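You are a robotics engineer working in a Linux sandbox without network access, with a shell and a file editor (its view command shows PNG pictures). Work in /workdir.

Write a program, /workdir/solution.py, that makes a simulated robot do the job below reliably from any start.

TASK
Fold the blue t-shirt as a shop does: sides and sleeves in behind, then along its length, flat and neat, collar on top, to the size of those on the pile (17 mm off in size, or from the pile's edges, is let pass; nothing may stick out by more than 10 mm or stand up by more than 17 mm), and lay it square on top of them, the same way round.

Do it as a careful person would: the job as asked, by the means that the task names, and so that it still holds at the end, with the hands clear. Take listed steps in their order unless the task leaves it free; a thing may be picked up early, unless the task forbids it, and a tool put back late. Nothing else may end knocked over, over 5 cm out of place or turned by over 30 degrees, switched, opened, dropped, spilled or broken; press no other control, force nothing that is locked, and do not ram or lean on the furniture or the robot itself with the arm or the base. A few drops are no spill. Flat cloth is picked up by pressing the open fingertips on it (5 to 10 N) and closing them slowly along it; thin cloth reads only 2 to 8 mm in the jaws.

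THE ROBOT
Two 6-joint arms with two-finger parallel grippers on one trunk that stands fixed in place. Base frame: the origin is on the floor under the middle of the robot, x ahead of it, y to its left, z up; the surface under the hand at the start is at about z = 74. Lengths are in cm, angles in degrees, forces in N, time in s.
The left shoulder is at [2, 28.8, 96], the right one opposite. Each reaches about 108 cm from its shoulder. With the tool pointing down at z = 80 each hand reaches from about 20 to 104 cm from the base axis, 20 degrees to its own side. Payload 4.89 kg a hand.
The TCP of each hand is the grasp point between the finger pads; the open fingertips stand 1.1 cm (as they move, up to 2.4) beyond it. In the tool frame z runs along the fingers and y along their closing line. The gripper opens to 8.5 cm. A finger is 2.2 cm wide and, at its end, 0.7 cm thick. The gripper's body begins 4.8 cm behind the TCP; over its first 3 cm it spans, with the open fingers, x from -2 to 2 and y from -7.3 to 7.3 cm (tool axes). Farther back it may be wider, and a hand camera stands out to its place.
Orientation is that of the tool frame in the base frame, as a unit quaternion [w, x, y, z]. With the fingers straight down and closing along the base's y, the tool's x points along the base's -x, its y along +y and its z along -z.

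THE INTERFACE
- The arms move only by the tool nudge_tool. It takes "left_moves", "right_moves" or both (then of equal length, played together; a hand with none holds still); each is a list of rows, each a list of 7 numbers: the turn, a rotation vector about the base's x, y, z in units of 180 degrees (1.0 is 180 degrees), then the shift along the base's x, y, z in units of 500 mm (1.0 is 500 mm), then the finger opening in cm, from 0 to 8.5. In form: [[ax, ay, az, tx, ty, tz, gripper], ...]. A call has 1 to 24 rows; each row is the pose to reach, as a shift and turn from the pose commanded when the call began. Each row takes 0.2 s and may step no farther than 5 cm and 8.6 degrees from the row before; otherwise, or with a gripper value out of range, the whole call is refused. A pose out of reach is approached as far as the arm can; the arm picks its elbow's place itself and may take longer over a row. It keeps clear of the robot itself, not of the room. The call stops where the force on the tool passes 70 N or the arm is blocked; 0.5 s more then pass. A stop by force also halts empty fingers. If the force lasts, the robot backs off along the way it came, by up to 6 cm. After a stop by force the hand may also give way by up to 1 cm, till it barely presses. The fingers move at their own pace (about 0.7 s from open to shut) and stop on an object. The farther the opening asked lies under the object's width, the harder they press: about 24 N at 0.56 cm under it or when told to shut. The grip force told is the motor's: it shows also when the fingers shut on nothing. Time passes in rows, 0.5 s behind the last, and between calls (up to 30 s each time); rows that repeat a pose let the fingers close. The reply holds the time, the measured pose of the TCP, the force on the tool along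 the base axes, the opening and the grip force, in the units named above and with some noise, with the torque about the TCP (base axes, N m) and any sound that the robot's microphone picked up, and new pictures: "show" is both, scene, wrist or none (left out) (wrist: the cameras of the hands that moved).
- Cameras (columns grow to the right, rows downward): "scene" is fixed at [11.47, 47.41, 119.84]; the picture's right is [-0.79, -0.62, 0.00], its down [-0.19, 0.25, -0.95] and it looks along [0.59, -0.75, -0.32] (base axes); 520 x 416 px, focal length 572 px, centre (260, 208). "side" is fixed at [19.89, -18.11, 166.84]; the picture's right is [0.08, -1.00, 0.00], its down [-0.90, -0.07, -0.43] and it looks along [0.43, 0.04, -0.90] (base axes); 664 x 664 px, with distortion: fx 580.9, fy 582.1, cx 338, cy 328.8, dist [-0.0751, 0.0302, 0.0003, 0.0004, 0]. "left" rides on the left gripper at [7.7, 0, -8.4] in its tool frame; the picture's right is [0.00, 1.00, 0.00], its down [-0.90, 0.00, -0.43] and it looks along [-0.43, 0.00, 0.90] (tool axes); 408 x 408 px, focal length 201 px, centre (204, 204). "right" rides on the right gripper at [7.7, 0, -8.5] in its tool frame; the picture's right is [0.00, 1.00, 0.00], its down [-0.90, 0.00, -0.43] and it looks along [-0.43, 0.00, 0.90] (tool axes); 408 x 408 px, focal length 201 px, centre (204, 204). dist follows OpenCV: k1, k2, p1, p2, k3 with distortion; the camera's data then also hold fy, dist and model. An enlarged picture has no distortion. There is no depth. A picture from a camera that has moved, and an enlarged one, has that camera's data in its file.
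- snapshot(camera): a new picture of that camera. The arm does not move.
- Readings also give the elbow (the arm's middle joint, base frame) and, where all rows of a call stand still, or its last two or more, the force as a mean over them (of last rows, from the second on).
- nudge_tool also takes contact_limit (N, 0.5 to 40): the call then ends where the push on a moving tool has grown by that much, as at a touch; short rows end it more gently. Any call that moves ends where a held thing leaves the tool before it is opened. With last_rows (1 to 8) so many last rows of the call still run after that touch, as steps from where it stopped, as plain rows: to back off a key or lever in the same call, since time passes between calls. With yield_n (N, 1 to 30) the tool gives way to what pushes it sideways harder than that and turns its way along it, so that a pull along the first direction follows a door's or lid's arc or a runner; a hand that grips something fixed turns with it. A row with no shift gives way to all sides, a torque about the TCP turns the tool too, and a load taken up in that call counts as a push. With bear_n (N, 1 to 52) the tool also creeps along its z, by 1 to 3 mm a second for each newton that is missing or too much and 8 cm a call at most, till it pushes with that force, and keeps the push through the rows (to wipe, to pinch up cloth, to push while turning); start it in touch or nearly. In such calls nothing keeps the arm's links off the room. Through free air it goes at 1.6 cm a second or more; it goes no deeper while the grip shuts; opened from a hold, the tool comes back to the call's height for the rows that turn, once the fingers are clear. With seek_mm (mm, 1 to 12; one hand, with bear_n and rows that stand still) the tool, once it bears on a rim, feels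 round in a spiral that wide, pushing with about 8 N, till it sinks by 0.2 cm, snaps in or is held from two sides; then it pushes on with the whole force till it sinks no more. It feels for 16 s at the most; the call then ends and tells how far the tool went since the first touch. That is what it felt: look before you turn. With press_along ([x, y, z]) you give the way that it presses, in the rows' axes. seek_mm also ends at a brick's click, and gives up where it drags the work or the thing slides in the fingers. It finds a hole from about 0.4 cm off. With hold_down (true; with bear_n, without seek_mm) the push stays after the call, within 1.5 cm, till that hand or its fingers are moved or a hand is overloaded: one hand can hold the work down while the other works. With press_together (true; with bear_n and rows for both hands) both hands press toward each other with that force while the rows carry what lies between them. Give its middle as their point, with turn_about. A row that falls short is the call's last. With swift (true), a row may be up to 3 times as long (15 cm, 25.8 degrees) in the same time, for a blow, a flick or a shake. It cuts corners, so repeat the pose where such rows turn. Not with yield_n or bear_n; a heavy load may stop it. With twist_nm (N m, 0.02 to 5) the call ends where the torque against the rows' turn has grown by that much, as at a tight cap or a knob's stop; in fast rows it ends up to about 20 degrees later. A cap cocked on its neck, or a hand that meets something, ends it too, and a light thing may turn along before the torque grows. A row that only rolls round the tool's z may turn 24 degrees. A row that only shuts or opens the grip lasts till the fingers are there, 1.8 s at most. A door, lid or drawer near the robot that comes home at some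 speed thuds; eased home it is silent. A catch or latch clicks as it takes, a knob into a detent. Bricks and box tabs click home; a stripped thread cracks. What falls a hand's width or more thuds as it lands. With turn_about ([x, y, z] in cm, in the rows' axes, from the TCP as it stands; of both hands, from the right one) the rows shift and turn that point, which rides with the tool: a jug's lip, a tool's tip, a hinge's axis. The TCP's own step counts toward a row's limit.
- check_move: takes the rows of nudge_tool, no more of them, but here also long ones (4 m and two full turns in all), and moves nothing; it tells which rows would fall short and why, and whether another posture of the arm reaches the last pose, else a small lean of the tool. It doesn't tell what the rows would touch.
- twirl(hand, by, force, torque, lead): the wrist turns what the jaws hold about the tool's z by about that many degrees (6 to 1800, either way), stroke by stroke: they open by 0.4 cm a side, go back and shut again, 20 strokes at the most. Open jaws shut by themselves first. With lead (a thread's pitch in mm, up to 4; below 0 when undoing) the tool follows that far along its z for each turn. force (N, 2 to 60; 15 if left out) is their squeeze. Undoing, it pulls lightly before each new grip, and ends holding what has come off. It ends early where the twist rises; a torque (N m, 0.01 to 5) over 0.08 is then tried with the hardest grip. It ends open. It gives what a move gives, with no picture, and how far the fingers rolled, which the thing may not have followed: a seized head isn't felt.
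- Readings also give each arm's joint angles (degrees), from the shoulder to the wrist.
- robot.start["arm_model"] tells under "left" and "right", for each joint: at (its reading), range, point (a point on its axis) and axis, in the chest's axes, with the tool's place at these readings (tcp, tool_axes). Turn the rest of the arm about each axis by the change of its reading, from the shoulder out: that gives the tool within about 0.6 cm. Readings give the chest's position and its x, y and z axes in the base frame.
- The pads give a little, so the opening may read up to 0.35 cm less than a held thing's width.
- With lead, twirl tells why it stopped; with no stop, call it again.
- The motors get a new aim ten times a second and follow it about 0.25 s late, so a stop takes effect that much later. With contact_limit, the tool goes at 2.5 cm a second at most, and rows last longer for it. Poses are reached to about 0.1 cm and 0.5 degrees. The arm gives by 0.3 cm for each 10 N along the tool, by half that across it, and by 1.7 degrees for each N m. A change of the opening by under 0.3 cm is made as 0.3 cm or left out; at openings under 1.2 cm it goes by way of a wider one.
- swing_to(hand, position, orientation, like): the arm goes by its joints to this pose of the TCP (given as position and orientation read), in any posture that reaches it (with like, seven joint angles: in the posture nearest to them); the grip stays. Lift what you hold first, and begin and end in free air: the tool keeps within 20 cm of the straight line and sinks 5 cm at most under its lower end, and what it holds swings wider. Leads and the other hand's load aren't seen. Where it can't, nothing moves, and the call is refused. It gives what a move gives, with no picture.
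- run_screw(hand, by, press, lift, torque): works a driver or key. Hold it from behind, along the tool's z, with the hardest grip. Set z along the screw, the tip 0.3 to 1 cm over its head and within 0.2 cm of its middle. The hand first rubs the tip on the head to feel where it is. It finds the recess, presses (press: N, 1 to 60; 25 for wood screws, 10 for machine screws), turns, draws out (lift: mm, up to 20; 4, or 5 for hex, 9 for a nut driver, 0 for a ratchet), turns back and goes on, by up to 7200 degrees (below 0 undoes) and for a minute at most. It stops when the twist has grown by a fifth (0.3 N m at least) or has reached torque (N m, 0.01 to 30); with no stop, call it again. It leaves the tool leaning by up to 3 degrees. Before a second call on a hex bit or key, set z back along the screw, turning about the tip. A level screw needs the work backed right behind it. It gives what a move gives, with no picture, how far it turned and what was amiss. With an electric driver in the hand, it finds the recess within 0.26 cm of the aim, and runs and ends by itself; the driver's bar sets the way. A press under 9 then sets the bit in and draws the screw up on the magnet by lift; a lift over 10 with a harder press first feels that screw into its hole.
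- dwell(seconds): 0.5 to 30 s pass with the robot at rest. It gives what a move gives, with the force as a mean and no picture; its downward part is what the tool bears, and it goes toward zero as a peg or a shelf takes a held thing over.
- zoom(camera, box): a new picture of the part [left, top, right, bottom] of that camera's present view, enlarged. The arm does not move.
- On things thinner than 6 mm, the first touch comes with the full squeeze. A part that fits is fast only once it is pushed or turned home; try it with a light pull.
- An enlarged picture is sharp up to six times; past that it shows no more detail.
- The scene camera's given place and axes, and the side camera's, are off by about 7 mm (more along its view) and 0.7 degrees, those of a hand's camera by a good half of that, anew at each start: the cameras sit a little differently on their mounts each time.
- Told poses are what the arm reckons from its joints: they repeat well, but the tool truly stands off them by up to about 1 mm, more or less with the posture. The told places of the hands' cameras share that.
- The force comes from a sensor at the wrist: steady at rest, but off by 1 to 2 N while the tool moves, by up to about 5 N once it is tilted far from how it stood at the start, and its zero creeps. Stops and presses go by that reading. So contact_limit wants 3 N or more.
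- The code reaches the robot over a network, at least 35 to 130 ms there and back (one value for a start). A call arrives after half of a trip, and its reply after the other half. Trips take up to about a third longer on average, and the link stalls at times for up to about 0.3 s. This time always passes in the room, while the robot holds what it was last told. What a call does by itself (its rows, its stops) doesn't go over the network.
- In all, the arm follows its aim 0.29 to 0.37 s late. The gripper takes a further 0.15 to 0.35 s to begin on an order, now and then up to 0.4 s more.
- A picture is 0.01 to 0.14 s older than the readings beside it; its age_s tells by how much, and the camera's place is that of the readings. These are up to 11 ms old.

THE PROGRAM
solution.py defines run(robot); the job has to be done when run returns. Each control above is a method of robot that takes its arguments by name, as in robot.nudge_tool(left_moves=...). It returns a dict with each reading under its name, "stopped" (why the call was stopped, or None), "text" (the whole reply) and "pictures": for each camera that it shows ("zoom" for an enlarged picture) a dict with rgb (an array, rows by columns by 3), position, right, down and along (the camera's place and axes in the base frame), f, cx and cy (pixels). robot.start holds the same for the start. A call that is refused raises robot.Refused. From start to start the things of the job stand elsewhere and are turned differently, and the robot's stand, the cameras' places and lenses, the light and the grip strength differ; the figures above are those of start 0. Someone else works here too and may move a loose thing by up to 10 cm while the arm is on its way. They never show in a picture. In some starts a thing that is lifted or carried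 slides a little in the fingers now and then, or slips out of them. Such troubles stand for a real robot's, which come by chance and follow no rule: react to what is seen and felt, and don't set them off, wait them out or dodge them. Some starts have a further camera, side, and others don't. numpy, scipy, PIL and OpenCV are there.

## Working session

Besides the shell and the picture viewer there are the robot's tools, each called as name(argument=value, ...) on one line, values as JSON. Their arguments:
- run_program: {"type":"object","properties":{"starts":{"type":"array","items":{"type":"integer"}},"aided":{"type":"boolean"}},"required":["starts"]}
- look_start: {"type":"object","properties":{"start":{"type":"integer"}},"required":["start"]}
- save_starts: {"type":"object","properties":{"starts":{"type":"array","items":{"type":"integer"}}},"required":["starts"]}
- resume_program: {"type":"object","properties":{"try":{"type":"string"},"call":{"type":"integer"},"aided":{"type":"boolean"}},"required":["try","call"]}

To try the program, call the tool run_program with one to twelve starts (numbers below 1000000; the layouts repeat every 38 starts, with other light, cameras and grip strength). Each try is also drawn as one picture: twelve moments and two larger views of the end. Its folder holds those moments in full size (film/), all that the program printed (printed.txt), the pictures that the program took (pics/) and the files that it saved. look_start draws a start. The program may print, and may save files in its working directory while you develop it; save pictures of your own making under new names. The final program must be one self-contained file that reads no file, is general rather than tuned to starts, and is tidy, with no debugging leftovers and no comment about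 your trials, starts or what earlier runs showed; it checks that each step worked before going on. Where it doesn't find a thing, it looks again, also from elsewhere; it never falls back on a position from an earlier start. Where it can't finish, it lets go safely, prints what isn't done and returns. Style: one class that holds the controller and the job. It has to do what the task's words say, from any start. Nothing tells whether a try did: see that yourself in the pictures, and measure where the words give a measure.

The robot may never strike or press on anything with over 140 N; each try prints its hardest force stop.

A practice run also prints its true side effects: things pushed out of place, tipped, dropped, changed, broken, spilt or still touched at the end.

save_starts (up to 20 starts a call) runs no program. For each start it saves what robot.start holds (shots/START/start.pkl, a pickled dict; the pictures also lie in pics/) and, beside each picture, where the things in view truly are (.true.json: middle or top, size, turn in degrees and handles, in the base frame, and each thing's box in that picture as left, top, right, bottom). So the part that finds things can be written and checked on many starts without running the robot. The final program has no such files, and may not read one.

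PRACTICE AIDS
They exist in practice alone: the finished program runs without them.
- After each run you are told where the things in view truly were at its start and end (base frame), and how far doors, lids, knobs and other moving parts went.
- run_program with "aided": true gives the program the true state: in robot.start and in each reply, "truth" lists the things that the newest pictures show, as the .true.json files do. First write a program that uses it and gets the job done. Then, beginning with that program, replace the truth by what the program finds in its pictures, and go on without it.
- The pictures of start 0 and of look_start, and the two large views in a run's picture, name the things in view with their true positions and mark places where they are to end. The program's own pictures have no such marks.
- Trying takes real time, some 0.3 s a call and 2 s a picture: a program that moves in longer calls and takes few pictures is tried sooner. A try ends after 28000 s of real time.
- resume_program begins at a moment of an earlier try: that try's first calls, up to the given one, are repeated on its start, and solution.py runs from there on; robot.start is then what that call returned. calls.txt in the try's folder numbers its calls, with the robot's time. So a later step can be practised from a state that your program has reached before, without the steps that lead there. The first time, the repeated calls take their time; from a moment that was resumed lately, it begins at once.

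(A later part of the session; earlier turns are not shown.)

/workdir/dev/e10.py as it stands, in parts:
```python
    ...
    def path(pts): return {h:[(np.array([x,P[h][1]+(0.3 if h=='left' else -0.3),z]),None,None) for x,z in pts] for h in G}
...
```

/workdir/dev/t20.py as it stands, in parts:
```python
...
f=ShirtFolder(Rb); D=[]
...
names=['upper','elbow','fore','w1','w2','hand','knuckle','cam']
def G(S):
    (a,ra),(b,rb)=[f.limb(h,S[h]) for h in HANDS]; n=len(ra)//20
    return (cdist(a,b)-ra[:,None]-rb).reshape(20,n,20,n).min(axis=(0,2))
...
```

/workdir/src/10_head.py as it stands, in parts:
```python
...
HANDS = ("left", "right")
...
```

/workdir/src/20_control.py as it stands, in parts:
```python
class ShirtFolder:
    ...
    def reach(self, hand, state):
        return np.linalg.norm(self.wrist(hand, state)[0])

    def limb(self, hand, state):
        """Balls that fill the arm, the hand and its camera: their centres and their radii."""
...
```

```bash
cd /workdir && cat src/50_fold.py; cat dev/x6.py; cat dev/hooks.py; cat mk.sh lg.sh
```

```text
    # --------------------------------------------------------------- folding

    def turn_over(self, grips, goals, yaws, rise, landing, lean, **pinch):
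        """Pinch the cloth at two places and take it over in an arc to the goals."""
        if not self.pinch(grips, yaws, **pinch):
            return
        onward = unit(sum(goals[h] - grips[h] for h in HANDS))
        arc = []
        for angle in np.linspace(0, np.pi, 13)[1:]:
            share = (1 - math.cos(angle)) / 2
            arc.append({h: dict(xy=grips[h] + share * (goals[h] - grips[h]), lean=-lean * angle / np.pi * onward,
                                z=self.table + 0.2 + share * landing
                                + rise * np.linalg.norm(goals[h] - grips[h]) * math.sin(angle)) for h in HANDS})
        self.carry(arc)
        self.let_go(4 * onward, rise=0.5)

    def edges(self, side, at):
        """How far the outline lies from the middle line at this side (the sign of v), at these values of u."""
        u, v = (self.local(self.outline) * (1, side)).T
        return np.array([v[np.argmin(1000 * np.maximum(abs(u - level), 0.6) - v)] for level in at])

    def fold_side(self, side):
        """Take the sleeve and the corner of the hem at this side over onto the back; tell whether they lie well."""
        def widths():
            return self.edges(1, body) + self.edges(-1, body)

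        body, open_sides = (4, 11, 18), (1, -1) if side == 1 else (-1,)
        flat = widths()
        for depth in (1.2, 1.7, 2.2):
            self.frame = self.fit(body_pattern(open_sides), self.outline, *self.frame)[:2]
            u, v = (self.local(self.outline) * (1, side)).T
            cuff = u[(u > ARMPIT - 4) & (v > v[u > ARMPIT - 4].max() - 1)].mean()
            corner = u[v > HALF_WIDTH - 4].min() + 2
            lines = self.pile[3] / 2 - np.array(self.lines)
            if side == -1:
                lines += np.clip(0.6 * (lines - self.edges(1, (cuff, corner + 2))), -0.6, 0.6)
            grips, goals = {}, {}
            for hand, at, line in zip(HANDS[::-side], (cuff, corner), lines):
                edge = np.percentile(v[(abs(u - at) < 1) & (v > 5)], 80)
                inside = edge - depth
                inside -= max(0, 4 + depth_inside(self.pile_outline, self.placed(at, side * inside)))
                grips[hand] = self.placed(at, side * inside)
                goals[hand] = self.placed(at, side * (2 * line - inside + 2.25))
            self.turn_over(grips, goals, self.yaws_for(grips, self.frame[1] + 90), 0.4, 1.2, 35)
            self.see_shirt()
            if np.abs(widths() - flat).max() > 2:
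                break
        wanted = lines.mean() * (2 if side == -1 else 1) + HALF_WIDTH * (side == 1)
        return np.abs(widths() - wanted).max() < 2.2 and self.edges(side, (26, 31, 36)).max() < lines[0] + 3

    def see_box(self, toward, level, height):
        """The folded shirt's rectangle: middle, bearing, length and width."""
        self.see_shirt(height, level)
        return self.rectangle(self.outline, toward)

    def end_grips(self, box, margin, depth):
        """Two places inside the end of the folded shirt that is opposite its collar: this far from sides and end."""
        middle, way, length, width = box
        u, v = ((self.outline - middle) @ axes(way).T).T
        centre = (v[u < 6 - length / 2].max() + v[u < 6 - length / 2].min()) / 2
        places = []
        for side in centre + np.array([-1, 1]) * max(6.3, width / 2 - margin):
            end = np.median(np.sort(u[abs(v - side) < 1])[:10])
            places.append(middle + (end + depth, side) @ axes(way))
        return dict(zip(HANDS, sorted(places, key=lambda place: -place[1])))

    @staticmethod
    def side_by_side(way):
        """Yaws that close the fingers along this bearing, with both cameras on the outside."""
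        return {h: wrap(2 * way) / 2 - 90 * OUTWARD[h] for h in HANDS}

    def fold_length(self):
        """Take the hem over to just short of the shoulders; tell whether the shirt then has the pile's size."""
        box = self.rectangle(self.outline, 180)
        for depth in (1.3, 1.8, 2.3):
            grips = self.end_grips(box, 2.0, depth)
            inward = heading(box[1])
            crease = box[0] + (box[2] / 2 - self.pile[2] - 1.0) * inward
            goals = {h: grips[h] + (2 * (crease - grips[h]) @ inward - 1.75) * inward for h in HANDS}
            self.turn_over(grips, goals, self.side_by_side(box[1]), 0.37, 1.8, 30, thickness=0.6)
            box = self.see_box(180, 0.8, 36)
            if box[2] < LENGTH - 4:
                break
        return abs(box[2] + 0.4 - self.pile[2]) < 1.8 and abs(box[3] + 1.2 - self.pile[3]) < 2

    # --------------------------------------------------------------- piling

    def pile_steps(self, length, span):
        """The steps by which a folded shirt that hangs from its crease is laid on the pile."""
        middle, way, _, _ = self.pile
        end, hanging, yaws = 1.8 - length / 2, length - 1.5, self.side_by_side(way)
        path = [(hanging + 2, hanging + 3, 20)] * 4 + [
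            (hanging + 2, hanging + 1, 20), (hanging - 1, hanging - 2.5, 20),
            (13, 11.5, 20), (6, 4.5, self.pile_lean), (0, 1.6, self.pile_lean)]
        return [{h: dict(xy=place, z=self.pile_top + height, yaw=yaws[h], lean=lean * heading(way))
                 for h, place in self.pair(middle + (end + ahead) * heading(way), way + 90, span).items()}
                for ahead, height, lean in path]

    def lay_on_pile(self, box, level):
        """Hang the folded shirt, which lies at this level, from its crease and lay it on the pile, collar up."""
        grips = self.end_grips(box, 1.9, 1.5)
        lay = self.pile_steps(box[2], np.linalg.norm(grips["left"] - grips["right"]) + 0.5)
        if not self.pinch(grips, self.side_by_side(box[1]), 3.8, level - self.table + 1.2):
            return False
        lift = [{h: dict(xy=grips[h] + shift * heading(box[1]), z=level + height) for h in HANDS}
                for shift, height in ((0.5, 7.5), (4.5, 16.5), (6.5, 24.5), (8, 29))]
        if not (self.carry(lift + lay[:4], 3.5) and self.carry(lay[4:], 3)):
            self.put_down()
            return False
        self.let_go(-self.sweep[0] * heading(self.pile[1]), 3.0, self.sweep[1])
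        self.shirt = self.pile[0]
        return True

    def pat(self, box):
        """Press the laid shirt flat with the right hand's fingertips, from its middle outward."""
        middle, way, length, width = box
        yaw = way - math.copysign(90, way)
        steps = []
        for spot in ((0.1, 0), (0.3, 0), (-0.12, 0), (-0.38, 0), (-0.36, 0.33), (0, 0.33), (0.27, 0.33),
                     (0.27, -0.33), (0, -0.33), (-0.36, -0.33)):
            place = middle + np.multiply(spot, (length, width)) @ axes(way)
            steps += [{"right": dict(xy=place, z=self.pile_top + height, yaw=yaw, lean=0, opening=3)}
                      for height in (5.5, 2.2, 1.1, 1.1, 1.1, 5.5, 5.5)]
        self.glide(steps)

class Dev(ShirtFolder):
    shoulders=12.5; lines=(0.7,1.2); pile_lean=20; sweep=(4,0.5)
    def shortfall(s,o):
        r=super().shortfall(o); u,v=s.local(o).T
        note('open',r,*s.frame,area(o),[u[abs(v-a)<1].min() for a in (-12,0,12)],[np.ptp(v[abs(u-a)<1]) for a in (6,12,20)],v[u>22].max(),v[u>22].min()); return r
    def relay(s,g,l,t):
        r=super().relay(g,l,t); note('relay',l,t,math.dist(*g),r); return r
    def fold_side(s,side):
        r=super().fold_side(side); at=(4,12,20,28,36); note('side',r,s.edges(side,at),s.edges(1,at)+s.edges(-1,at)); return r
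    def result(f,tag):
        box=f.see_box(f.pile[1],f.pile_top-f.table+1.3,28); note(tag,(box[0]-f.pile[0])@axes(f.pile[1]).T,box[1]-f.pile[1],*box[2:]); return box
    def probe_arms(f):
        import pickle
        f.move([{'left':dict(xy=(55,0),z=105,yaw=-90,lean=0),'right':dict(xy=(55,-30),z=105,yaw=90,lean=0)}])
        rng=np.random.default_rng(int(f.robot.start['left_position'][0]*100)); out=[]
        while len(out)<350:
            mid=np.array([rng.uniform(22,42),rng.uniform(-55,-22)]); way=rng.uniform(-33,33); z=rng.uniform(79,92)
            P=f.pair(mid,way+90,rng.uniform(13,16)); Y=f.side_by_side(way)
            St={h:np.r_[P[h],z,Y[h],rng.uniform(-25,22),rng.uniform(-22,10),3] for h in HANDS}
            if not 1<f.gap(St)<9 or min(f.reach(h,St[h]) for h in HANDS)<19: continue
            o={}
            for h in HANDS:
                p,q=f.tool(h); tcp=St[h][:3]-FINGERTIP*pointing(St[h][4:6])
                o[h+'_moves']=[[*((orientation(St[h][3],St[h][4:6])*q.inv()).as_rotvec()/np.pi).tolist(),*((tcp+(dx,dy*OUTWARD[h],0)-p)/50).tolist(),3.0] for dx,dy in ((18,5),(0,0))]
            out.append((St,f.robot.r.check_move(**o)['text']))
        pickle.dump(out,open('cm.pkl','wb'))
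@guarded
def run(robot):
    f=Dev(Spy(robot)); s,L=layout(robot); k=ORDER.index(s) if s in ORDER else 0
    f.shoulders=[12.5,13.8][k%2]; f.pile_lean=[20,5][k//2%2]; f.sweep=[(4,0.5),(2.5,1.5),(0,2)][k//4]
    note('variant',s,f.shoulders,f.pile_lean,f.sweep)
    if s in (0,9) and hasattr(robot,'check_move'): f.probe_arms()
    f.survey(); note('pile',f.pile[0]-L['pile'],f.pile[1]-L['yaw']-90,*f.pile[2:],f.pile_top,f.camera_error)
    if not f.spread(): return
    for side in (1,-1): f.fold_side(side)
    r=f.fold_length(); f.see_pile(); box=f.see_box(180,1.3,28); note('package',r,*box,'pile',*f.pile)
    if box[2]>30 or not f.lay_on_pile(box,f.table): return
    box=f.result('final'); f.pat(box); box=f.result('patted')
    if k%2==0 and f.lay_on_pile(box,f.pile_top): f.result('again')
ORDER=[0,9,18,3,30,32,2,37,19,15,17,5]


import time
LOG = open("log.txt", "w")
def say(*a): print(*a, file=LOG, flush=True)
def true_shirt(rep):
    L = [t for t in rep.get("truth") or [] if t["name"] == "blue t-shirt"]
    return L[0] if L else None
class Spy:
    def __init__(s, robot):
        s.r = robot; s.start = robot.start; s.Refused = robot.Refused; s.n = 0
    def __getattr__(s, name):
        import sys
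        def call(**kw):
            rep = getattr(s.r, name)(**kw); s.n += 1
            f = sys._getframe(1); names = []
            while f and f.f_code.co_name != "run":
                if f.f_code.co_name not in ("send", "move"): names.append(f.f_code.co_name)
                f = f.f_back
            line = f"[{s.n}] {name[:4]} {'<'.join(names[:2])} t={rep.get('time', 0):.0f}"
            for h in HANDS:
                if h + "_moves" in kw and name == "nudge_tool":
                    line += f" |{h[0]} {np.round(rep[h + '_position'], 1).tolist()} F{np.linalg.norm(rep[h + '_contact_force']):.0f} w{rep[h + '_grip_width']} g{rep[h + '_grasp_force']:.0f}"
            say(line)
            x = [l for l in rep["text"].split("\n") if l and not l.startswith(("left_", "right_", "chest", "time", "left joints", "right joints"))]
            if x and name == "nudge_tool": say("    !", x)
            t = true_shirt(rep)
            if t and name != "nudge_tool": say("    T", t["own_corners"], t["neck"], t["top_z"], t["lies_open"], t["corners"])
            return rep
        return call
def rnd(x):
    if isinstance(x,(str,bool,np.bool_)) or x is None: return x
    if isinstance(x,dict): return {k:rnd(v) for k,v in x.items()}
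    try: return np.round(np.asarray(x,float),2).tolist()
    except Exception: return [rnd(v) for v in x]
def note(*a): say('  >',*[rnd(x) for x in a])
def guarded(fn):
    def run(robot):
        import traceback
        try: fn(robot)
        except Exception as e:
            say(traceback.format_exc()); print('EXC',repr(e)[:150])
    return run
#!/bin/bash
cd /workdir; cat src/*.py dev/hooks.py dev/layouts.py dev/$1.py > solution.py; python -c "import solution" && rm -f log.txt
#!/bin/bash
r=$1; shift
for s in "$@"; do echo == $s; grep -h -e "  >" -e '!' -e Error /workdir/runs/${r}_start$s/log.txt | grep -v -e 'as much as was asked' -e '> bench' -e "^    ! \['stops so far[^']*'\]$" | cut -c1-${W:-150}; done
```

```bash
cd /workdir && cat dev/mock.py dev/layouts.py dev/fin.py dev/seq2.py dev/t13.py dev/t20.py; ls runs | tail -30; nproc
```

```text
"""Offline smoke test: python dev/mock.py start [stage-list]; a paper model of the shirt."""
import sys,os,copy,math; sys.path[:0]=['/workdir','/workdir/dev']; os.chdir('/tmp')
import numpy as np, cv2, solution as S
from scipy.spatial.transform import Rotation as R
from geo import start,truth,save
HALF=[(0,0),(0,15.2),(25.7,15.2),(23,19),(30,21.5),(37,15),(40.5,9.5),(43.5,4.5),(42.7,0)]
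def full(h): h=np.array(h,float); return np.r_[h,(h*(1,-1))[::-1][1:-1]]
SH={'flat':full(HALF),'rough':full([(0,0),(0,12),(20,13),(36,8),(38,0)]),
    'strip':full([(0,0),(0,9),(40.5,9),(43.5,4.5),(42.7,0)]),'pack':full([(21,0),(21,9),(40.5,9),(43.5,4.5),(42.7,0)])}
class Mock:
    class Refused(Exception): pass
    def __init__(s,n,script):
        s.start=start(n); s.L=S.LAY[n%38]; s.start['truth']=list(truth(n).values()); s.script=list(script)
        s.rep={k:copy.deepcopy(v) for k,v in s.start.items() if k not in('pictures',)}
        s.rep.update(stopped=None,text='')
        s.poly=np.array(s.L['heap'])+np.array([(13,0),(5,8),(-7,8),(-13,0),(-6,-8),(7,-8)])@S.axes(125); s.face=False
        s.held={}; s.track=[]; s.log=[]; s.level=74.3
    def pose(s,h):
        w,x,y,z=s.rep[h+'_orientation']; return np.array(s.rep[h+'_position'],float),R.from_quat([x,y,z,w])
    def nudge_tool(s,left_moves=None,right_moves=None,**o):
        ms={h:m for h,m in(('left',left_moves),('right',right_moves)) if m}
        assert len({len(m) for m in ms.values()})==1 and 1<=len(next(iter(ms.values())))<=24
        released=False; paths={}
        for h,m in ms.items():
            p,q=s.pose(h); lp,lq=p,q; paths[h]=[]
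            for r in m:
                assert 0<=r[6]<=8.5 and all(type(v) is float for v in r),r
                np_,nq=p+50*np.array(r[3:6]),R.from_rotvec(np.pi*np.array(r[:3]))*q
                assert np.linalg.norm(np_-lp)<=5 and (nq*lq.inv()).magnitude()<=math.radians(8.6)
                lp,lq=np_,nq; paths[h].append((lp,lq))
            x,y,z,w=lq.as_quat(); s.rep[h+'_position']=lp.tolist(); s.rep[h+'_orientation']=[w,x,y,z]
            g=m[-1][6]; s.rep[h+'_grip_width']=max(g,0.3)
            if g==0 and h not in s.held: s.held[h]=lp
            if g>0 and h in s.held: released=True
        s.rep['right_contact_force']=[0,0,0]
        if 'bear_n' in o and len(ms)==1: s.rep['right_position'][2]=80.5; s.rep['right_contact_force']=[0,0,6]
        s.log.append(paths)
        if s.held and not released: s.track.append({h:s.pose(h)[0] for h in s.held})
        if released:
            if s.script and len(s.held)==2: s.script.pop(0)(s)
            s.held={}; s.track=[]
        s.rep['time']+=0.2*len(m)+0.5
        return copy.deepcopy(s.rep)
    def snapshot(s,camera):
        p,q=s.pose(camera); P=dict(position=p+q.apply([7.7,0,-8.4]),right=q.apply([0,1,0]),down=q.apply([-.903,0,-.43]),along=q.apply([-.43,0,.903]),f=201,cx=204,cy=204)
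        im=np.full((408,408,3),110,np.uint8); off=np.array(s.L['off'])
        def fill(poly,z,c):
            poly=S.along_line(np.r_[poly,poly[:1]],1); pts=np.c_[poly,np.full(len(poly),z)]
            pts=pts[(pts-P['position'])@P['along']>3]
            if len(pts)>2: cv2.fillPoly(im,[np.round(S.to_pixels(P,pts)*8).astype(np.int32)],c,shift=3)
        fill(off+np.array([(33,-75),(95,-75),(95,80),(33,80)]),74,(170,130,85))
        fill(off+np.array([(57,24),(67,24),(67,34),(57,34)]),74,(150,30,30))
        A=S.axes(s.L['yaw']+90)
        fill(s.L['pile']+np.array([(11,9),(11,-9),(-11,-9),(-11,9)])@A,77.1,(170,135,45))
        fill(s.L['pile']+np.array([(7,3),(7,-3),(6.3,-3),(6.3,3)])@A,78,(140,110,36))
        fill(s.poly,s.level,(45,80,130))
        if s.face: fill(S.centroid(s.poly)+np.array([(2,2),(2,-2),(-2,-2),(-2,2)]),s.level,(220,220,220))
        P['position']=P['position']+q.apply([0.9,0.3,0]); P['rgb']=im; return dict(pictures={camera:P},text='',stopped=None)
    def dwell(s,seconds): return copy.deepcopy(s.rep)
def lay(kind,by,face):
    def go(s):
        a,b=[np.mean([p[:2] for p in t.values()],0) for t in (s.track[-2],s.track[-1])]
        way=round(S.bearing(b-a)/90)*90; s.face=face
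        s.poly=b+(SH[kind]-((40,0) if by=='top' else (1,0)))@S.axes(way if by=='top' else way+180); s.frame=(b+S.heading(way),way+180)
    return go
def keep(kind):
    def go(s): s.poly=s.frame[0]+(SH[kind] if isinstance(kind,str) else kind)@S.axes(s.frame[1])
    return go
def onpile(s):
    s.poly=s.L['pile']+(SH['pack']-(32.25,0))@S.axes(s.L['yaw']+90); s.level=79.3; s.face=True
h=np.array(HALF,float); ONE=np.r_[h,[(43.5,-4.5),(40.5,-9),(0,-9)]]
SCRIPT=[lay('rough','top',False),lay('flat','hem',False),keep(ONE*(1,-1)),keep('strip'),keep('pack'),onpile]
if __name__=='__main__':
    for n in map(int,sys.argv[1:]):
        m=Mock(n,SCRIPT); S.run(m); print(n,'time',round(m.rep['time']),'left',len(m.script))
LAY={0: {'heap': [57.9, -10.0], 'off': [0.0, 0.0], 'pile': [52.7, -51.0], 'yaw': -62.0}, 1: {'heap': [58.3, 5.5], 'off': [-10.0, 15.0], 'pile': [45.3, -35.0], 'yaw': -62.0}, 2: {'heap': [49.7, -1.8], 'off': [-15.0, 10.0], 'pile': [54.2, -45.6], 'yaw': -88.0}, 3: {'heap': [51.6, -2.3], 'off': [-10.0, 15.0], 'pile': [60.1, -28.1], 'yaw': -75.0}, 4: {'heap': [62.0, -0.9], 'off': [0.0, 10.0], 'pile': [68.4, -33.5], 'yaw': -67.0}, 5: {'heap': [65.4, 5.4], 'off': [0.0, 15.0], 'pile': [56.5, -28.9], 'yaw': -57.0}, 6: {'heap': [48.7, -19.6], 'off': [-15.0, -5.0], 'pile': [39.2, -47.7], 'yaw': -94.0}, 7: {'heap': [60.7, 3.8], 'off': [-5.0, 15.0], 'pile': [59.3, -25.7], 'yaw': -93.0}, 8: {'heap': [53.1, 9.3], 'off': [-10.0, 15.0], 'pile': [44.8, -30.7], 'yaw': -116.0}, 9: {'heap': [78.4, -12.8], 'off': [15.0, 5.0], 'pile': [74.0, -38.9], 'yaw': -73.0}, 10: {'heap': [72.5, -12.2], 'off': [5.0, 5.0], 'pile': [68.7, -34.6], 'yaw': -77.0}, 11: {'heap': [54.3, -4.7], 'off': [-10.0, 5.0], 'pile': [48.8, -45.7], 'yaw': -75.0}, 12: {'heap': [55.1, 1.4], 'off': [-10.0, 10.0], 'pile': [52.2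, -37.1], 'yaw': -56.0}, 13: {'heap': [57.0, 1.3], 'off': [0.0, 10.0], 'pile': [67.6, -42.6], 'yaw': -59.0}, 14: {'heap': [59.8, -10.4], 'off': [0.0, 0.0], 'pile': [51.8, -51.2], 'yaw': -111.0}, 15: {'heap': [46.3, -2.1], 'off': [-15.0, 15.0], 'pile': [37.2, -33.1], 'yaw': -69.0}, 16: {'heap': [39.0, -0.3], 'off': [-15.0, 10.0], 'pile': [53.5, -40.9], 'yaw': -118.0}, 17: {'heap': [54.4, 1.3], 'off': [-10.0, 10.0], 'pile': [45.5, -46.1], 'yaw': -104.0}, 18: {'heap': [73.0, 2.4], 'off': [10.0, 10.0], 'pile': [69.1, -28.7], 'yaw': -119.0}, 19: {'heap': [59.5, 5.4], 'off': [-5.0, 15.0], 'pile': [44.9, -25.0], 'yaw': -81.0}, 20: {'heap': [55.6, -7.6], 'off': [-10.0, 10.0], 'pile': [47.4, -38.4], 'yaw': -101.0}, 21: {'heap': [65.0, -35.5], 'off': [5.0, -25.0], 'pile': [58.1, -71.7], 'yaw': -114.0}, 22: {'heap': [59.1, 0.0], 'off': [-5.0, 15.0], 'pile': [50.8, -35.8], 'yaw': -115.0}, 23: {'heap': [75.7, -2.8], 'off': [15.0, 15.0], 'pile': [78.0, -35.7], 'yaw': -112.0}, 24: {'heap': [67.9, 7.1], 'off': [0.0, 15.0], 'pile': [61.6, -30.9], 'yaw': -119.0}, 25: {'heap': [48.2, 2.5], 'off': [-10.0, 15.0], 'pile': [47.2, -33.3], 'yaw': -69.0}, 26: {'heap': [71.4, -4.6], 'off': [5.0, 5.0], 'pile': [68.4, -38.9], 'yaw': -91.0}, 27: {'heap': [66.2, -15.7], 'off': [10.0, 0.0], 'pile': [67.7, -53.5], 'yaw': -58.0}, 28: {'heap': [71.8, -6.9], 'off': [10.0, 10.0], 'pile': [77.0, -39.2], 'yaw': -111.0}, 29: {'heap': [57.2, -6.5], 'off': [-5.0, 5.0], 'pile': [45.6, -44.4], 'yaw': -75.0}, 30: {'heap': [57.7, -11.0], 'off': [-10.0, 5.0], 'pile': [55.1, -45.8], 'yaw': -121.0}, 31: {'heap': [64.8, -7.1], 'off': [0.0, 10.0], 'pile': [64.8, -38.3], 'yaw': -83.0}, 32: {'heap': [48.9, -23.3], 'off': [-15.0, -5.0], 'pile': [46.4, -48.9], 'yaw': -89.0}, 33: {'heap': [55.3, 1.3], 'off': [-10.0, 10.0], 'pile':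 [52.5, -30.7], 'yaw': -72.0}, 34: {'heap': [64.2, -0.4], 'off': [0.0, 15.0], 'pile': [62.0, -27.6], 'yaw': -75.0}, 35: {'heap': [65.0, -8.0], 'off': [0.0, 10.0], 'pile': [56.3, -36.0], 'yaw': -74.0}, 36: {'heap': [61.4, -6.9], 'off': [0.0, 10.0], 'pile': [52.8, -42.7], 'yaw': -68.0}, 37: {'heap': [76.6, 6.8], 'off': [15.0, 15.0], 'pile': [69.5, -39.7], 'yaw': -74.0}}
def layout(robot):
    t=[t for t in robot.start['truth'] if t['name']=='blue t-shirt'][0]
    s=min(LAY,key=lambda s:np.hypot(LAY[s]['heap'][0]-t['centre'][0],LAY[s]['heap'][1]-t['centre'][1]))
    return s,LAY[s]
def shirt(rep):
    return [t for t in rep['truth'] if t['name']=='blue t-shirt'][0]
# fin.py run px starts...: package, laid and patted shirt in the pile's frame, with the true pile drawn
import sys,re,glob; sys.path[:0]=['/workdir','/workdir/dev']
import os; os.chdir('/tmp')
import numpy as np, cv2
from geo import *
src=''.join(open(f).read() for f in sorted(glob.glob('/workdir/src/*.py'))); S={}; exec(src,S); exec(open('/workdir/dev/layouts.py').read(),S)
f=S['ShirtFolder'].__new__(S['ShirtFolder']); f.table=74.
run,px=sys.argv[1],int(sys.argv[2]); H=16; ims=[]; N=int(os.environ.get('N',2))
for s in sys.argv[3:]:
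    L=S['LAY'][int(s)%38]; d=f'/workdir/runs/{run}_start{s}'; row=[]
    for p in sorted(glob.glob(d+'/pics/*right.png'))[3:]:
        P=loadpic(p); o=f.shirt_in(P)
        if o is None or not f.in_full_view(o): continue
        c=S['centroid'](S['to_plane'](P,o,79.3)); on=np.linalg.norm(c-L['pile'])<11
        z=79.3 if on else 75.3; o=S['to_plane'](P,o,z); m,w,l,wd=f.rectangle(o,0)
        if l>30 or (not on and S['area'](o)<.8*l*wd): continue
        if on: m,w=np.array(L['pile']),L['yaw']+90
        g=np.linspace(H,-H,px); pts=m+np.stack(np.meshgrid(g,g,indexing='ij'),-1)@S['axes'](w)
        uv=S['to_pixels'](P,np.concatenate([pts,np.full((px,px,1),z)],-1)).astype(np.float32)
        im=cv2.remap(P['rgb'],uv[...,0],uv[...,1],cv2.INTER_CUBIC).astype(np.float32)
        b=np.median(im[px//2-40:px//2+40,px//2-40:px//2+40,2]); im=np.clip(im*170/b,0,255).astype(np.uint8).copy()
        k=px/2/H; cv2.rectangle(im,(int(px/2-9.45*k),int(px/2-11.45*k)),(int(px/2+9.45*k),int(px/2+11.45*k)),(255,0,0),1)
        cv2.putText(im,f'{s}:{os.path.basename(p)[:3]}',(3,px-5),0,0.5,(255,0,0),1,cv2.LINE_AA); row.append((on,im))
    ims+=([im for on,im in row if not on][-1:] if N>1 else [])+[im for on,im in row if on][-max(1,N-1):]
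C=int(os.environ.get('C',6)); rows=[ims[i:i+C] for i in range(0,len(ims),C)]
save('/workdir/out/a.png',np.vstack([np.hstack(r+[np.zeros((px,px,3),np.uint8)]*(C-len(r))) for r in rows]))
# seq2.py run px start:first:last ... : top views with the true corners marked
import sys,re,glob; sys.path[:0]=['/workdir','/workdir/dev']
import os; os.chdir('/tmp')
import numpy as np, cv2
from geo import *
src=''.join(open(f).read() for f in sorted(glob.glob('/workdir/src/*.py'))); S={}; exec(src,S)
f=S['ShirtFolder'].__new__(S['ShirtFolder']); f.table=74.
run,px=sys.argv[1],int(sys.argv[2]); H=float(os.environ.get('H',28)); ims=[]
for a in sys.argv[3:]:
    s,lo,hi=a.split(':'); d=f'/workdir/runs/{run}_start{s}'
    T=open(d+'/log.txt').read()
    snaps=re.findall(r"\[\d+\] snap[^\n]*\n(?:    T (\[\[.*?\]\]) (\[.*?\]) (\S+))?",T)
    pics=[p for p in sorted(glob.glob(d+'/pics/*.png')) if not os.path.basename(p).startswith('000')]
    for p,t in zip(pics,snaps):
        n=int(os.path.basename(p)[:3])
        if not int(lo)<=n<=int(hi) or 'side' in p or 'scene' in p or 'zoom' in p: continue
        P=loadpic(p); o=f.shirt_in(P)
        if o is None or not f.in_full_view(o): continue
        o=S['to_plane'](P,o,74.5); c=(o.min(0)+o.max(0))/2; res=2*H/px
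        im=ortho(P,c[0]-H,c[0]+H,c[1]-H,c[1]+H,74.5,res)[:px,:px].astype(np.float32)
        b=np.median(im[px//2-30:px//2+30,px//2-30:px//2+30,2]); im=np.clip(im*170/b,0,255).astype(np.uint8).copy()
        if t[0]:
            for k,q in enumerate(eval(t[0])+[eval(t[1])]): cv2.circle(im,(int((c[1]+H-q[1])/res),int((c[0]+H-q[0])/res)),3,(255,0,0) if k<2 else (0,255,0),-1)
        cv2.putText(im,f'{s}:{n} {t[2]}',(3,px-5),0,0.5,(255,0,0),1,cv2.LINE_AA); ims.append(im)
C=int(os.environ.get('C',4)); rows=[ims[i:i+C] for i in range(0,len(ims),C)]
save('/workdir/out/a.png',np.vstack([np.hstack(r+[np.zeros((px,px,3),np.uint8)]*(C-len(r))) for r in rows]))
import sys,os,time; sys.path[:0]=['/workdir','/workdir/dev']; os.chdir('/tmp')
import numpy as np, solution as S
from geo import start
class Rb: start=start(0)
for n,L in S.LAY.items():
    f=S.Dev(Rb); f.pile_lean=float(sys.argv[1]); ox,oy=L['off']; f.right_wall=oy-75; f.pile_top=78.2; f.pile=(np.array(L['pile']),L['yaw']+90,22.7,18.7)
    y=np.clip(0,L['pile'][1]+13+24,oy); x=min(86,33+ox+48)-28
    f.state={h:np.r_[x,y+7.3*S.OUTWARD[h],104,-90*S.OUTWARD[h],0,0,0] for h in S.HANDS}
    t=time.time(); r=f.eased(f.route(f.pile_steps(22.8,15),3.3)); t=time.time()-t
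    st=np.array([f.strains(s) for s in r]); far=max(r,key=lambda s:s['left'][0])
    jump=max(np.linalg.norm(a[h][4:6]-b[h][4:6]) for a,b in zip(r,r[1:]) for h in S.HANDS)
    print(n,L['pile'],L['yaw']+90,'strain',st.max().round(1),st.max(0).argmax(),'far',far['left'][4:6].round(),far['right'][4:6].round(),'end',r[-1]['left'][4:6].round(),r[-1]['right'][4:6].round(),'jump',round(jump),round(t,1))
import sys,re,glob,pickle; sys.path[:0]=['/workdir','/workdir/dev']
import os; os.chdir('/tmp')
from solution import *; from geo import *
from scipy.spatial.distance import cdist
class Rb: start=start(0)
f=ShirtFolder(Rb); D=[]
for s in (114,123): D+=pickle.load(open(f'/workdir/runs/025_start{s}/cm.pkl','rb'))
names=['upper','elbow','fore','w1','w2','hand','knuckle','cam']
def G(S):
    (a,ra),(b,rb)=[f.limb(h,S[h]) for h in HANDS]; n=len(ra)//20
    return (cdist(a,b)-ra[:,None]-rb).reshape(20,n,20,n).min(axis=(0,2))
if __name__=='__main__':
  from collections import Counter
  print(Counter(re.sub(r'[\d.]+ (cm|deg)','',t)[:130] for S,t in D).most_common(12))
  rows=[]
  for S,t in D:
    if 'row 1' in t: continue
    g=G(S); i=np.unravel_index(g.argmin(),g.shape)
    rows.append((g.min(),'other arm' in t,names[i[0]],names[i[1]],re.findall(r"short by ([\d.]+)",t),round(f.reach('right',S['right']))))
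  for b in np.arange(1,9,1):
    R=[r for r in rows if b<=r[0]<b+1]; print(b,sum(r[1] for r in R),len(R),Counter((r[2],r[3]) for r in R if r[1]).most_common(5))
  print([(round(r[0],1),)+r[2:] for r in sorted(rows,key=lambda r:-r[0]) if r[1]][:25])
023_start54
023_start55
023_start64
023_start68
023_start70
023_start75
024_start102
024_start106
024_start108
024_start113
024_start76
024_start78
024_start79
024_start85
024_start89
024_start91
024_start92
024_start93
025_start114
025_start116
025_start117
025_start119
025_start123
025_start129
025_start131
025_start132
025_start133
025_start144
025_start146
025_start151
2
```

```bash
cd /workdir && python dev/t20.py; python - <<'E'
import pickle
D=pickle.load(open('runs/025_start114/cm.pkl','rb'))
seen=set()
import re
for S,t in D:
    k=re.sub(r'[\d.]+','',t)
    if k not in seen: seen.add(k); print(repr(t)[:600])
    if len(seen)>4: break
E
grep -h -B3 -A3 '!' runs/025_start114/log.txt | grep -v "stops so far" | tail -22 | cut -c1-260
```

```text
[('every row is in reach', 563), ('left hand would fall short: row 1, 2 (row 1: joint 3 at its end (1 is at the shoulder); short by  and rees; no clear posture reach', 67), ('left hand would fall short: row 2 (row 2: the arm would meet the other arm; short by  and rees; another posture of the arm reaches', 47), ("right hand would fall short: row 2 (row 2: the arm would meet the robot's body; short by  and rees; no clear posture reaches the l", 9), ('left hand would fall short: row 1 (row 1: joint 3 at its end (1 is at the shoulder); short by  and rees; no clear posture reaches ', 9), ('left hand would fall short: row 1 (row 1: joint 3 at its end (1 is at the shoulder); short by  and rees; another posture of the ar', 2), ('left hand would fall short: row 1, 2 (row 1: joint 3 at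 its end (1 is at the shoulder); short by  and rees; another posture of the', 2), ('left hand would fall short: row 2 (row 2: the arm would meet the other arm; short by  and rees; no clear posture reaches the last ', 1)]
1 14 85 [(('knuckle', 'upper'), 6), (('w2', 'upper'), 4), (('hand', 'w2'), 2), (('cam', 'upper'), 1), (('w2', 'w2'), 1)]
2 13 84 [(('w2', 'upper'), 4), (('knuckle', 'upper'), 4), (('hand', 'w2'), 2), (('hand', 'upper'), 1), (('cam', 'upper'), 1)]
3 10 63 [(('knuckle', 'upper'), 6), (('w2', 'w2'), 1), (('hand', 'upper'), 1), (('cam', 'upper'), 1), (('hand', 'w2'), 1)]
4 4 67 [(('knuckle', 'upper'), 3), (('hand', 'upper'), 1)]
5 5 73 [(('knuckle', 'upper'), 3), (('hand', 'w2'), 2)]
6 1 70 [(('knuckle', 'upper'), 1)]
7 0 88 []
8 1 90 [(('hand', 'w2'), 1)]
[(np.float64(8.7), 'hand', 'w2', ['1.0', '6.0'], 20), (np.float64(6.4), 'knuckle', 'upper', ['3.8', '5.3'], 22), (np.float64(5.6), 'hand', 'w2', ['2.3', '8.2'], 19), (np.float64(5.5), 'hand', 'w2', ['1.3', '5.1'], 20), (np.float64(5.2), 'knuckle', 'upper', ['0.6'], 23), (np.float64(5.1), 'knuckle', 'upper', ['0.6'], 24), (np.float64(5.1), 'knuckle', 'upper', ['0.7'], 25), (np.float64(4.8), 'knuckle', 'upper', ['0.4'], 23), (np.float64(4.7), 'hand', 'upper', ['1.0'], 24), (np.float64(4.1), 'knuckle', 'upper', ['1.3', '1.2'], 24), (np.float64(4.0), 'knuckle', 'upper', ['1.8'], 20), (np.float64(4.0), 'knuckle', 'upper', ['1.6', '1.0'], 27), (np.float64(3.9), 'knuckle', 'upper', ['1.5', '0.7'], 24), (np.float64(3.8), 'w2', 'w2', ['1.5', '12.1'], 23), (np.float64(3.7), 'knuckle', 'upper', ['2.0', '1.0'], 27), (np.float64(3.5), 'hand', 'upper', ['5.5', '14.0'], 19), (np.float64(3.4), 'knuckle', 'upper', ['2.8', '1.8'], 19), (np.float64(3.3), 'cam', 'upper', ['0.7'], 27), (np.float64(3.3), 'knuckle', 'upper', ['2.2',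 '0.9'], 23), (np.float64(3.1), 'knuckle', 'upper', ['2.0'], 29), (np.float64(3.1), 'hand', 'w2', ['4.7', '15.5'], 19), (np.float64(2.9), 'knuckle', 'upper', ['3.1', '2.0'], 21), (np.float64(2.8), 'w2', 'upper', ['1.8', '1.2'], 26), (np.float64(2.8), 'hand', 'w2', ['7.3', '9.1'], 21), (np.float64(2.8), 'knuckle', 'upper', ['1.9'], 25)]
'every row is in reach'
'left hand would fall short: row 1, 2 (row 1: joint 3 at its end (1 is at the shoulder); short by 3.6 cm and 3.0 degrees; no clear posture reaches the last pose from here; it does with the tool turned by [-6.0, -14.0, 2.0] degrees about the base axes)'
'left hand would fall short: row 2 (row 2: the arm would meet the other arm; short by 1.6 cm and 0.0 degrees; another posture of the arm reaches the last pose)\nright hand would fall short: row 2 (row 2: the arm would meet the other arm; short by 1.0 cm and 0.0 degrees; another posture of the arm reaches the last pose)'
"right hand would fall short: row 2 (row 2: the arm would meet the robot's body; short by 6.3 cm and 0.0 degrees; no clear posture reaches the last pose from here; it does with the tool turned by [-27.0, 11.0, -6.0] degrees about the base axes)"
'left hand would fall short: row 1 (row 1: joint 3 at its end (1 is at the shoulder); short by 2.4 cm and 1.0 degrees; no clear posture reaches the last pose from here; it does with the tool turned by [-6.0, -13.0, 3.0] degrees about the base axes)'
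[45] nudg follow<glide t=130 |l [57.4, 13.8, 100.1] F1 w0.24 g37 |r [54.7, -11.2, 100.1] F1 w0.36 g13
[46] nudg follow<glide t=132 |l [57.7, 15.7, 100.4] F2 w0.24 g37 |r [54.5, -13.1, 100.4] F2 w0.36 g13
    ! ["stopped in row 7 (left hand): the force on the tool changed by as much as was asked; the commanded pose now lies on the row's line, as far along as the tool got"]
[47] nudg follow<glide t=136 |l [25.6, 13.9, 119.4] F2 w0.24 g37 |r [25.6, -13.9, 119.3] F2 w0.32 g12
[48] nudg follow<glide t=141 |l [78.3, 13.9, 77.8] F1 w0.24 g37 |r [78.3, -13.9, 77.8] F1 w0.32 g12
[49] nudg follow<let_go t=142 |l [78.3, 13.9, 77.8] F1 w2.04 g0 |r [78.3, -13.9, 77.7] F1 w2.04 g0
--
[55] nudg pinch<relay t=154 |l [42.6, 12.2, 76.6] F7 w0.36 g37 |r [44.3, -15.4, 76.6] F7 w0.36 g37
[56] nudg follow<glide t=156 |l [52.0, 12.9, 100.2] F1 w0.32 g37 |r [53.9, -14.9, 100.1] F1 w0.32 g37
[57] nudg follow<glide t=157 |l [52.0, 14.1, 100.4] F3 w0.32 g37 |r [54.0, -16.3, 100.4] F2 w0.32 g37
    ! ["stopped in row 6 (left hand): the force on the tool changed by as much as was asked; the commanded pose now lies on the row's line, as far along as the tool got"]
[58] nudg follow<glide t=161 |l [25.6, 14.8, 121.3] F2 w0.32 g37 |r [25.6, -14.7, 121.3] F1 w0.32 g37
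[59] nudg follow<glide t=166 |l [78.3, 14.6, 77.8] F1 w0.32 g37 |r [78.2, -14.7, 77.8] F1 w0.32 g37
[60] nudg follow<let_go t=167 |l [78.2, 14.6, 77.7] F1 w2.04 g0 |r [78.3, -14.6, 77.7] F1 w2.04 g0
--
[95] nudg follow<glide t=246 |l [53.9, -3.2, 104.6] F1 w0.6 g37 |r [55.2, -16.8, 104.7] F1 w0.65 g37
[96] nudg follow<glide t=250 |l [59.3, -38.1, 103.2] F3 w0.6 g37 |r [66.7, -51.3, 103.4] F2 w0.65 g37
[97] nudg follow<glide t=254 |l [43.1, -47.4, 83.3] F3 w0.6 g37 |r [49.2, -61.1, 82.7] F3 w0.65 g37
    ! ['left hand out of reach, approached as far as the arm can: row 15 (row 15: the arm would meet the other arm; short by 1.7 cm and 5.0 degrees)']
[98] nudg follow<glide t=258 |l [47.0, -0.2, 81.4] F3 w0.6 g37 |r [52.6, -13.5, 81.4] F2 w0.6 g36
[99] nudg follow<let_go t=260 |l [47.0, -0.2, 81.5] F1 w1.99 g0 |r [52.6, -13.5, 81.5] F1 w2.04 g0
[100] nudg follow<glide t=261 |l [47.0, -0.2, 90.5] F1 w1.99 g0 |r [52.6, -13.5, 90.5] F1 w1.99 g0
```

```bash
cd /workdir && cat > dev/t21.py <<'E'
import sys; sys.path[:0]=['/workdir','/workdir/dev']
from t20 import *
from collections import Counter
D=[(S,t) for S,t in D if 'row 1' not in t]
Gs=np.array([G(S) for S,t in D]); bad=np.array(['other arm' in t for S,t in D]); body=np.array(["body" in t for S,t in D]); R=np.array([f.reach('right',S['right']) for S,t in D])
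print('body',np.sort(R[body]).round(1), [ (S['right'][:3].round(),S['right'][4:6].round()) for (S,t),b in zip(D,body) if b][:5])
for up,kn,fold in ((0,0,20),(1,1,23),(1,1.5,23),(0.5,1.7,22),(0,2.2,22),(0,2.2,23)):
    add=np.zeros(8); add[0]=up; add[6]=kn
    g=(Gs-add[:,None]-add[None,:]).min(axis=(1,2)); ok=(g>3.2)&(R>fold)
    print(up,kn,fold,'passes',ok.sum(),'bad among them',(ok&bad).sum(),(ok&body).sum(),'of good',(~bad&~body).sum())
# what makes the upper arm touch: height of the nearest point along the upper arm
for (S,t),b,r in zip(D,bad,R):
    if b and r>22:
        (a,ra),(c,rc)=[f.limb(h,S[h]) for h in HANDS]; M=cdist(a,c)-ra[:,None]-rc; i,j=np.unravel_index(M.argmin(),M.shape)
        if M.min()>2.5: print(round(M.min(),1),names[i%8],i//8,names[j%8],j//8,a[i].round(),c[j].round(),round(r))
E
python dev/t21.py
```

```text
body [19.3 19.4 19.4 19.5 19.7 20.2 20.2 20.3 20.8 21.4 21.5 21.7 21.8 22.6
 22.8 22.9 23.4 24.8] [(array([ 24., -45.,  89.]), array([13., -1.])), (array([ 27., -44.,  86.]), array([21., 10.])), (array([ 23., -39.,  90.]), array([6., 7.])), (array([ 20., -39.,  89.]), array([13.,  9.])), (array([ 24., -38.,  89.]), array([14., -3.]))]
0 0 20 passes 407 bad among them 13 9 of good 563
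1 1 23 passes 286 bad among them 0 1 of good 563
1 1.5 23 passes 284 bad among them 0 1 of good 563
0.5 1.7 22 passes 310 bad among them 1 3 of good 563
0 2.2 22 passes 312 bad among them 1 3 of good 563
0 2.2 23 passes 288 bad among them 0 1 of good 563
2.7 w2 7 upper 3 [ 25. -26. 104.] [ 15. -32. 103.] 24
3.1 knuckle 19 upper 0 [ 18. -24.  95.] [ 10. -29.  96.] 29
3.8 w2 13 w2 0 [ 26. -26. 115.] [ 15. -31. 116.] 23
3.3 knuckle 19 upper 0 [ 29. -35.  97.] [ 18. -36.  96.] 23
5.1 knuckle 19 upper 0 [ 25. -27.  98.] [ 14. -31.  96.] 25
2.8 w2 9 upper 5 [ 26. -27. 108.] [ 16. -32. 107.] 26
4.8 knuckle 19 upper 0 [ 22. -25.  95.] [ 11. -29.  96.] 23
3.7 knuckle 19 upper 0 [ 27. -40.  99.] [ 18. -35.  96.] 27
3.3 cam 19 upper 0 [ 22. -25.  97.] [ 13. -30.  96.] 27
5.2 knuckle 19 upper 0 [ 28. -30. 100.] [ 16. -33.  96.] 23
4.0 knuckle 19 upper 0 [ 29. -37.  98.] [ 18. -35.  96.] 27
3.9 knuckle 19 upper 0 [ 28. -33.  97.] [ 17. -34.  96.] 24
4.1 knuckle 19 upper 0 [ 26. -33.  97.] [ 15. -32.  96.] 24
4.7 hand 16 upper 0 [ 28. -35.  93.] [ 15. -32.  96.] 24
2.7 hand 0 upper 7 [ 15. -20. 114.] [  6. -27. 111.] 28
5.1 knuckle 19 upper 0 [ 27. -30.  97.] [ 15. -32.  96.] 24
2.8 knuckle 19 upper 1 [ 23. -25.  98.] [ 15. -32.  98.] 25
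```

```bash
cd /workdir && for s in 114 116 117 119 129 131 144 146 151; do echo == $s; grep -h -e "> variant" -e "> pile" -e "> package" -e "> final" -e "> patted" -e "> side" runs/025_start$s/log.txt | cut -c5-170; done; python - <<'E'
import json,glob
d=sorted(glob.glob('/workdir/runs/025_start117/*'));print([x.split('/')[-1] for x in d])
E
grep "    T" runs/025_start117/log.txt | tail -3; tail -12 runs/025_start117/*.txt | cut -c1-400 | tail -30
```

```text
== 114
variant 0.0 12.5 20.0 [4.0, 0.5]
pile [-0.3, -0.11] 1.0 22.36 18.59 77.7 [0.08, 0.17, 0.0]
side True [8.6, 9.06, 9.08, 9.13, 9.21] [22.25, 22.75, 23.15, 30.11, 26.03]
side True [9.81, 9.71, 9.31, 9.14, 9.34] [15.61, 16.31, 16.54, 17.06, 17.74]
package True [51.2, -0.58] 180.0 21.87 17.58 pile [52.38, -51.24] 29.5 22.25 18.64
== 116
variant 2.0 12.5 5.0 [2.5, 1.5]
pile [-0.25, -0.38] 3.5 22.93 19.16 77.75 [0.13, -0.21, 0.0]
side True [8.91, 9.04, 9.24, 9.26, 9.56] [23.15, 23.75, 24.11, 30.1, 27.24]
side True [8.69, 8.62, 8.29, 8.0, 7.53] [15.71, 16.24, 16.69, 16.98, 17.43]
package True [36.39, -2.07] 184.5 22.2 17.84 pile [53.96, -46.13] 4.5 22.93 19.63
final [-0.47, -0.09] 3.0 23.33 20.33
patted [-0.41, 0.09] 2.5 24.08 20.41
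== 117
variant 3.0 13.8 5.0 [4.0, 0.5]
pile [-0.2, -0.1] 0.5 22.92 19.26 77.71 [0.29, 0.65, 0.0]
side True [8.72, 8.87, 8.99, 9.07, 9.34] [22.96, 23.65, 24.35, 29.23, 26.49]
side True [9.62, 9.53, 9.37, 8.92, 9.01] [16.86, 17.17, 17.57, 17.38, 18.0]
package True [41.33, 12.9] 179.0 23.13 17.9 pile [59.89, -28.07] 15.0 22.96 19.29
final [-0.99, -0.41] 2.0 23.82 19.23
patted [-0.81, -0.32] 1.5 24.08 19.3
== 119
variant 5.0 13.8 5.0 [0.0, 2.0]
pile [-0.19, -0.26] 0.5 21.84 18.34 77.85 [0.13, 0.26, 0.0]
side True [8.41, 8.64, 8.74, 8.75, 8.64] [23.04, 23.3, 23.6, 27.24, 27.76]
side True [9.58, 9.75, 9.65, 9.32, 9.23] [16.26, 16.7, 16.87, 16.73, 16.85]
package True [51.06, 12.1] 182.0 21.42 17.14 pile [56.41, -29.2] 34.5 21.97 18.28
final [-0.19, 0.68] 0.5 22.14 19.36
patted [-0.35, 0.65] -1.0 22.79 18.91
== 129
variant 15.0 13.8 20.0 [0.0, 2.0]
pile [-0.09, -0.38] 3.0 22.73 18.97 77.76 [-0.58, -0.16, 0.0]
side True [8.42, 8.96, 9.43, 9.19, 9.38] [23.15, 24.05, 24.77, 30.63, 28.29]
side True [7.79, 8.16, 8.0, 7.9, 7.99] [15.82, 17.0, 17.34, 17.54, 18.25]
package True [39.53, 5.12] 185.5 22.63 18.23 pile [36.97, -33.37] 22.5 22.64 18.97
== 131
variant 17.0 12.5 5.0 [0.0, 2.0]
pile [-0.37, 0.03] 2.5 23.04 19.1 77.77 [0.38, -0.2, 0.0]
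side True [8.63, 9.12, 9.04, 8.97, 9.11] [23.09, 24.15, 24.71, 28.44, 26.14]
side True [9.35, 9.46, 8.98, 8.67, 8.53] [16.87, 17.74, 17.86, 17.96, 18.11]
package True [41.25, 0.43] 180.5 22.71 18.2 pile [45.14, -46.12] -12.0 22.99 19.07
final [-0.59, -0.54] -1.0 23.44 21.06
patted [-0.82, -0.63] 1.0 23.52 21.24
== 144
variant 30.0 12.5 20.0 [2.5, 1.5]
pile [-0.3, 0.11] 0.5 23.39 19.78 77.74 [0.39, -0.06, 0.0]
side True [9.51, 9.56, 9.49, 9.35, 9.5] [24.47, 24.87, 25.45, 30.06, 27.6]
side True [9.17, 8.95, 8.27, 7.46, 6.99] [17.85, 18.4, 18.71, 18.61, 19.24]
package True [40.9, -2.63] 186.5 23.43 19.5 pile [54.79, -45.77] -29.5 23.46 19.81
final [-0.25, 0.56] -2.5 24.24 21.84
patted [-0.25, 0.55] -3.5 24.37 21.7
== 146
variant 32.0 13.8 20.0 [2.5, 1.5]
pile [-0.45, -0.23] 1.5 22.89 18.87 77.8 [-0.37, 0.05, 0.0]
side True [9.33, 9.46, 9.52, 9.28, 9.34] [23.68, 24.13, 24.62, 30.69, 27.85]
side True [8.31, 8.31, 8.53, 8.45, 8.77] [15.98, 16.37, 16.84, 16.86, 17.51]
package True [38.49, -4.07] 177.5 22.7 17.17 pile [45.93, -49.0] 1.0 22.66 18.88
final [-0.07, 0.09] -1.5 24.02 18.59
patted [0.08, 0.31] -3.0 24.24 18.46
== 151
variant 37.0 13.8 5.0 [2.5, 1.5]
pile [-0.32, -0.3] 1.5 22.55 18.85 77.83 [-0.08, 0.07, 0.0]
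side True [9.58, 9.65, 9.35, 9.03, 9.04] [24.15, 24.68, 24.9, 30.6, 29.36]
side True [9.34, 8.87, 8.42, 7.45, 6.83] [17.59, 17.68, 17.73, 17.45, 17.58]
package True [57.47, -2.41] 185.0 22.69 18.11 pile [69.14, -39.82] 16.0 22.53 18.85
final [-0.93, -0.6] 2.5 23.19 19.63
patted [-0.97, -0.58] 3.0 23.39 19.64
['calls.txt', 'film', 'film.png', 'log.txt', 'pics', 'printed.txt', 'solution.py']
    T [[33.0, 15.7, 74.7], [33.5, 9.3, 75.2], [41.6, 11.8, 75.9], [42.9, 14.8, 77.0]] [31.1, 13.1, 74.2] 78.0 0.27 [[33.4, 22.1, 74.7], [31.7, 3.9, 74.8], [52.4, 4.2, 76.1], [52.0, 21.5, 75.8]]
    T [[62.7, -22.7, 79.7], [65.3, -30.9, 78.6], [61.6, -28.4, 79.2], [59.4, -27.2, 78.7]] [69.9, -25.3, 78.3] 81.8 0.29 [[45.6, -24.1, 79.3], [50.6, -39.6, 80.4], [72.1, -34.5, 79.0], [66.7, -17.7, 78.9]]
    T [[63.3, -22.7, 79.5], [65.6, -30.9, 78.3], [61.7, -28.3, 78.7], [59.2, -27.3, 78.7]] [70.1, -25.3, 78.3] 81.5 0.3 [[46.3, -22.9, 80.0], [50.6, -39.7, 79.1], [72.2, -34.7, 79.1], [67.0, -17.4, 78.8]]tail: option used in invalid context -- 1
```

```bash
cd /workdir && N=2 C=6 python dev/fin.py 025 250 116 117 119 131 144 146 151
```

```text
(no output)
```

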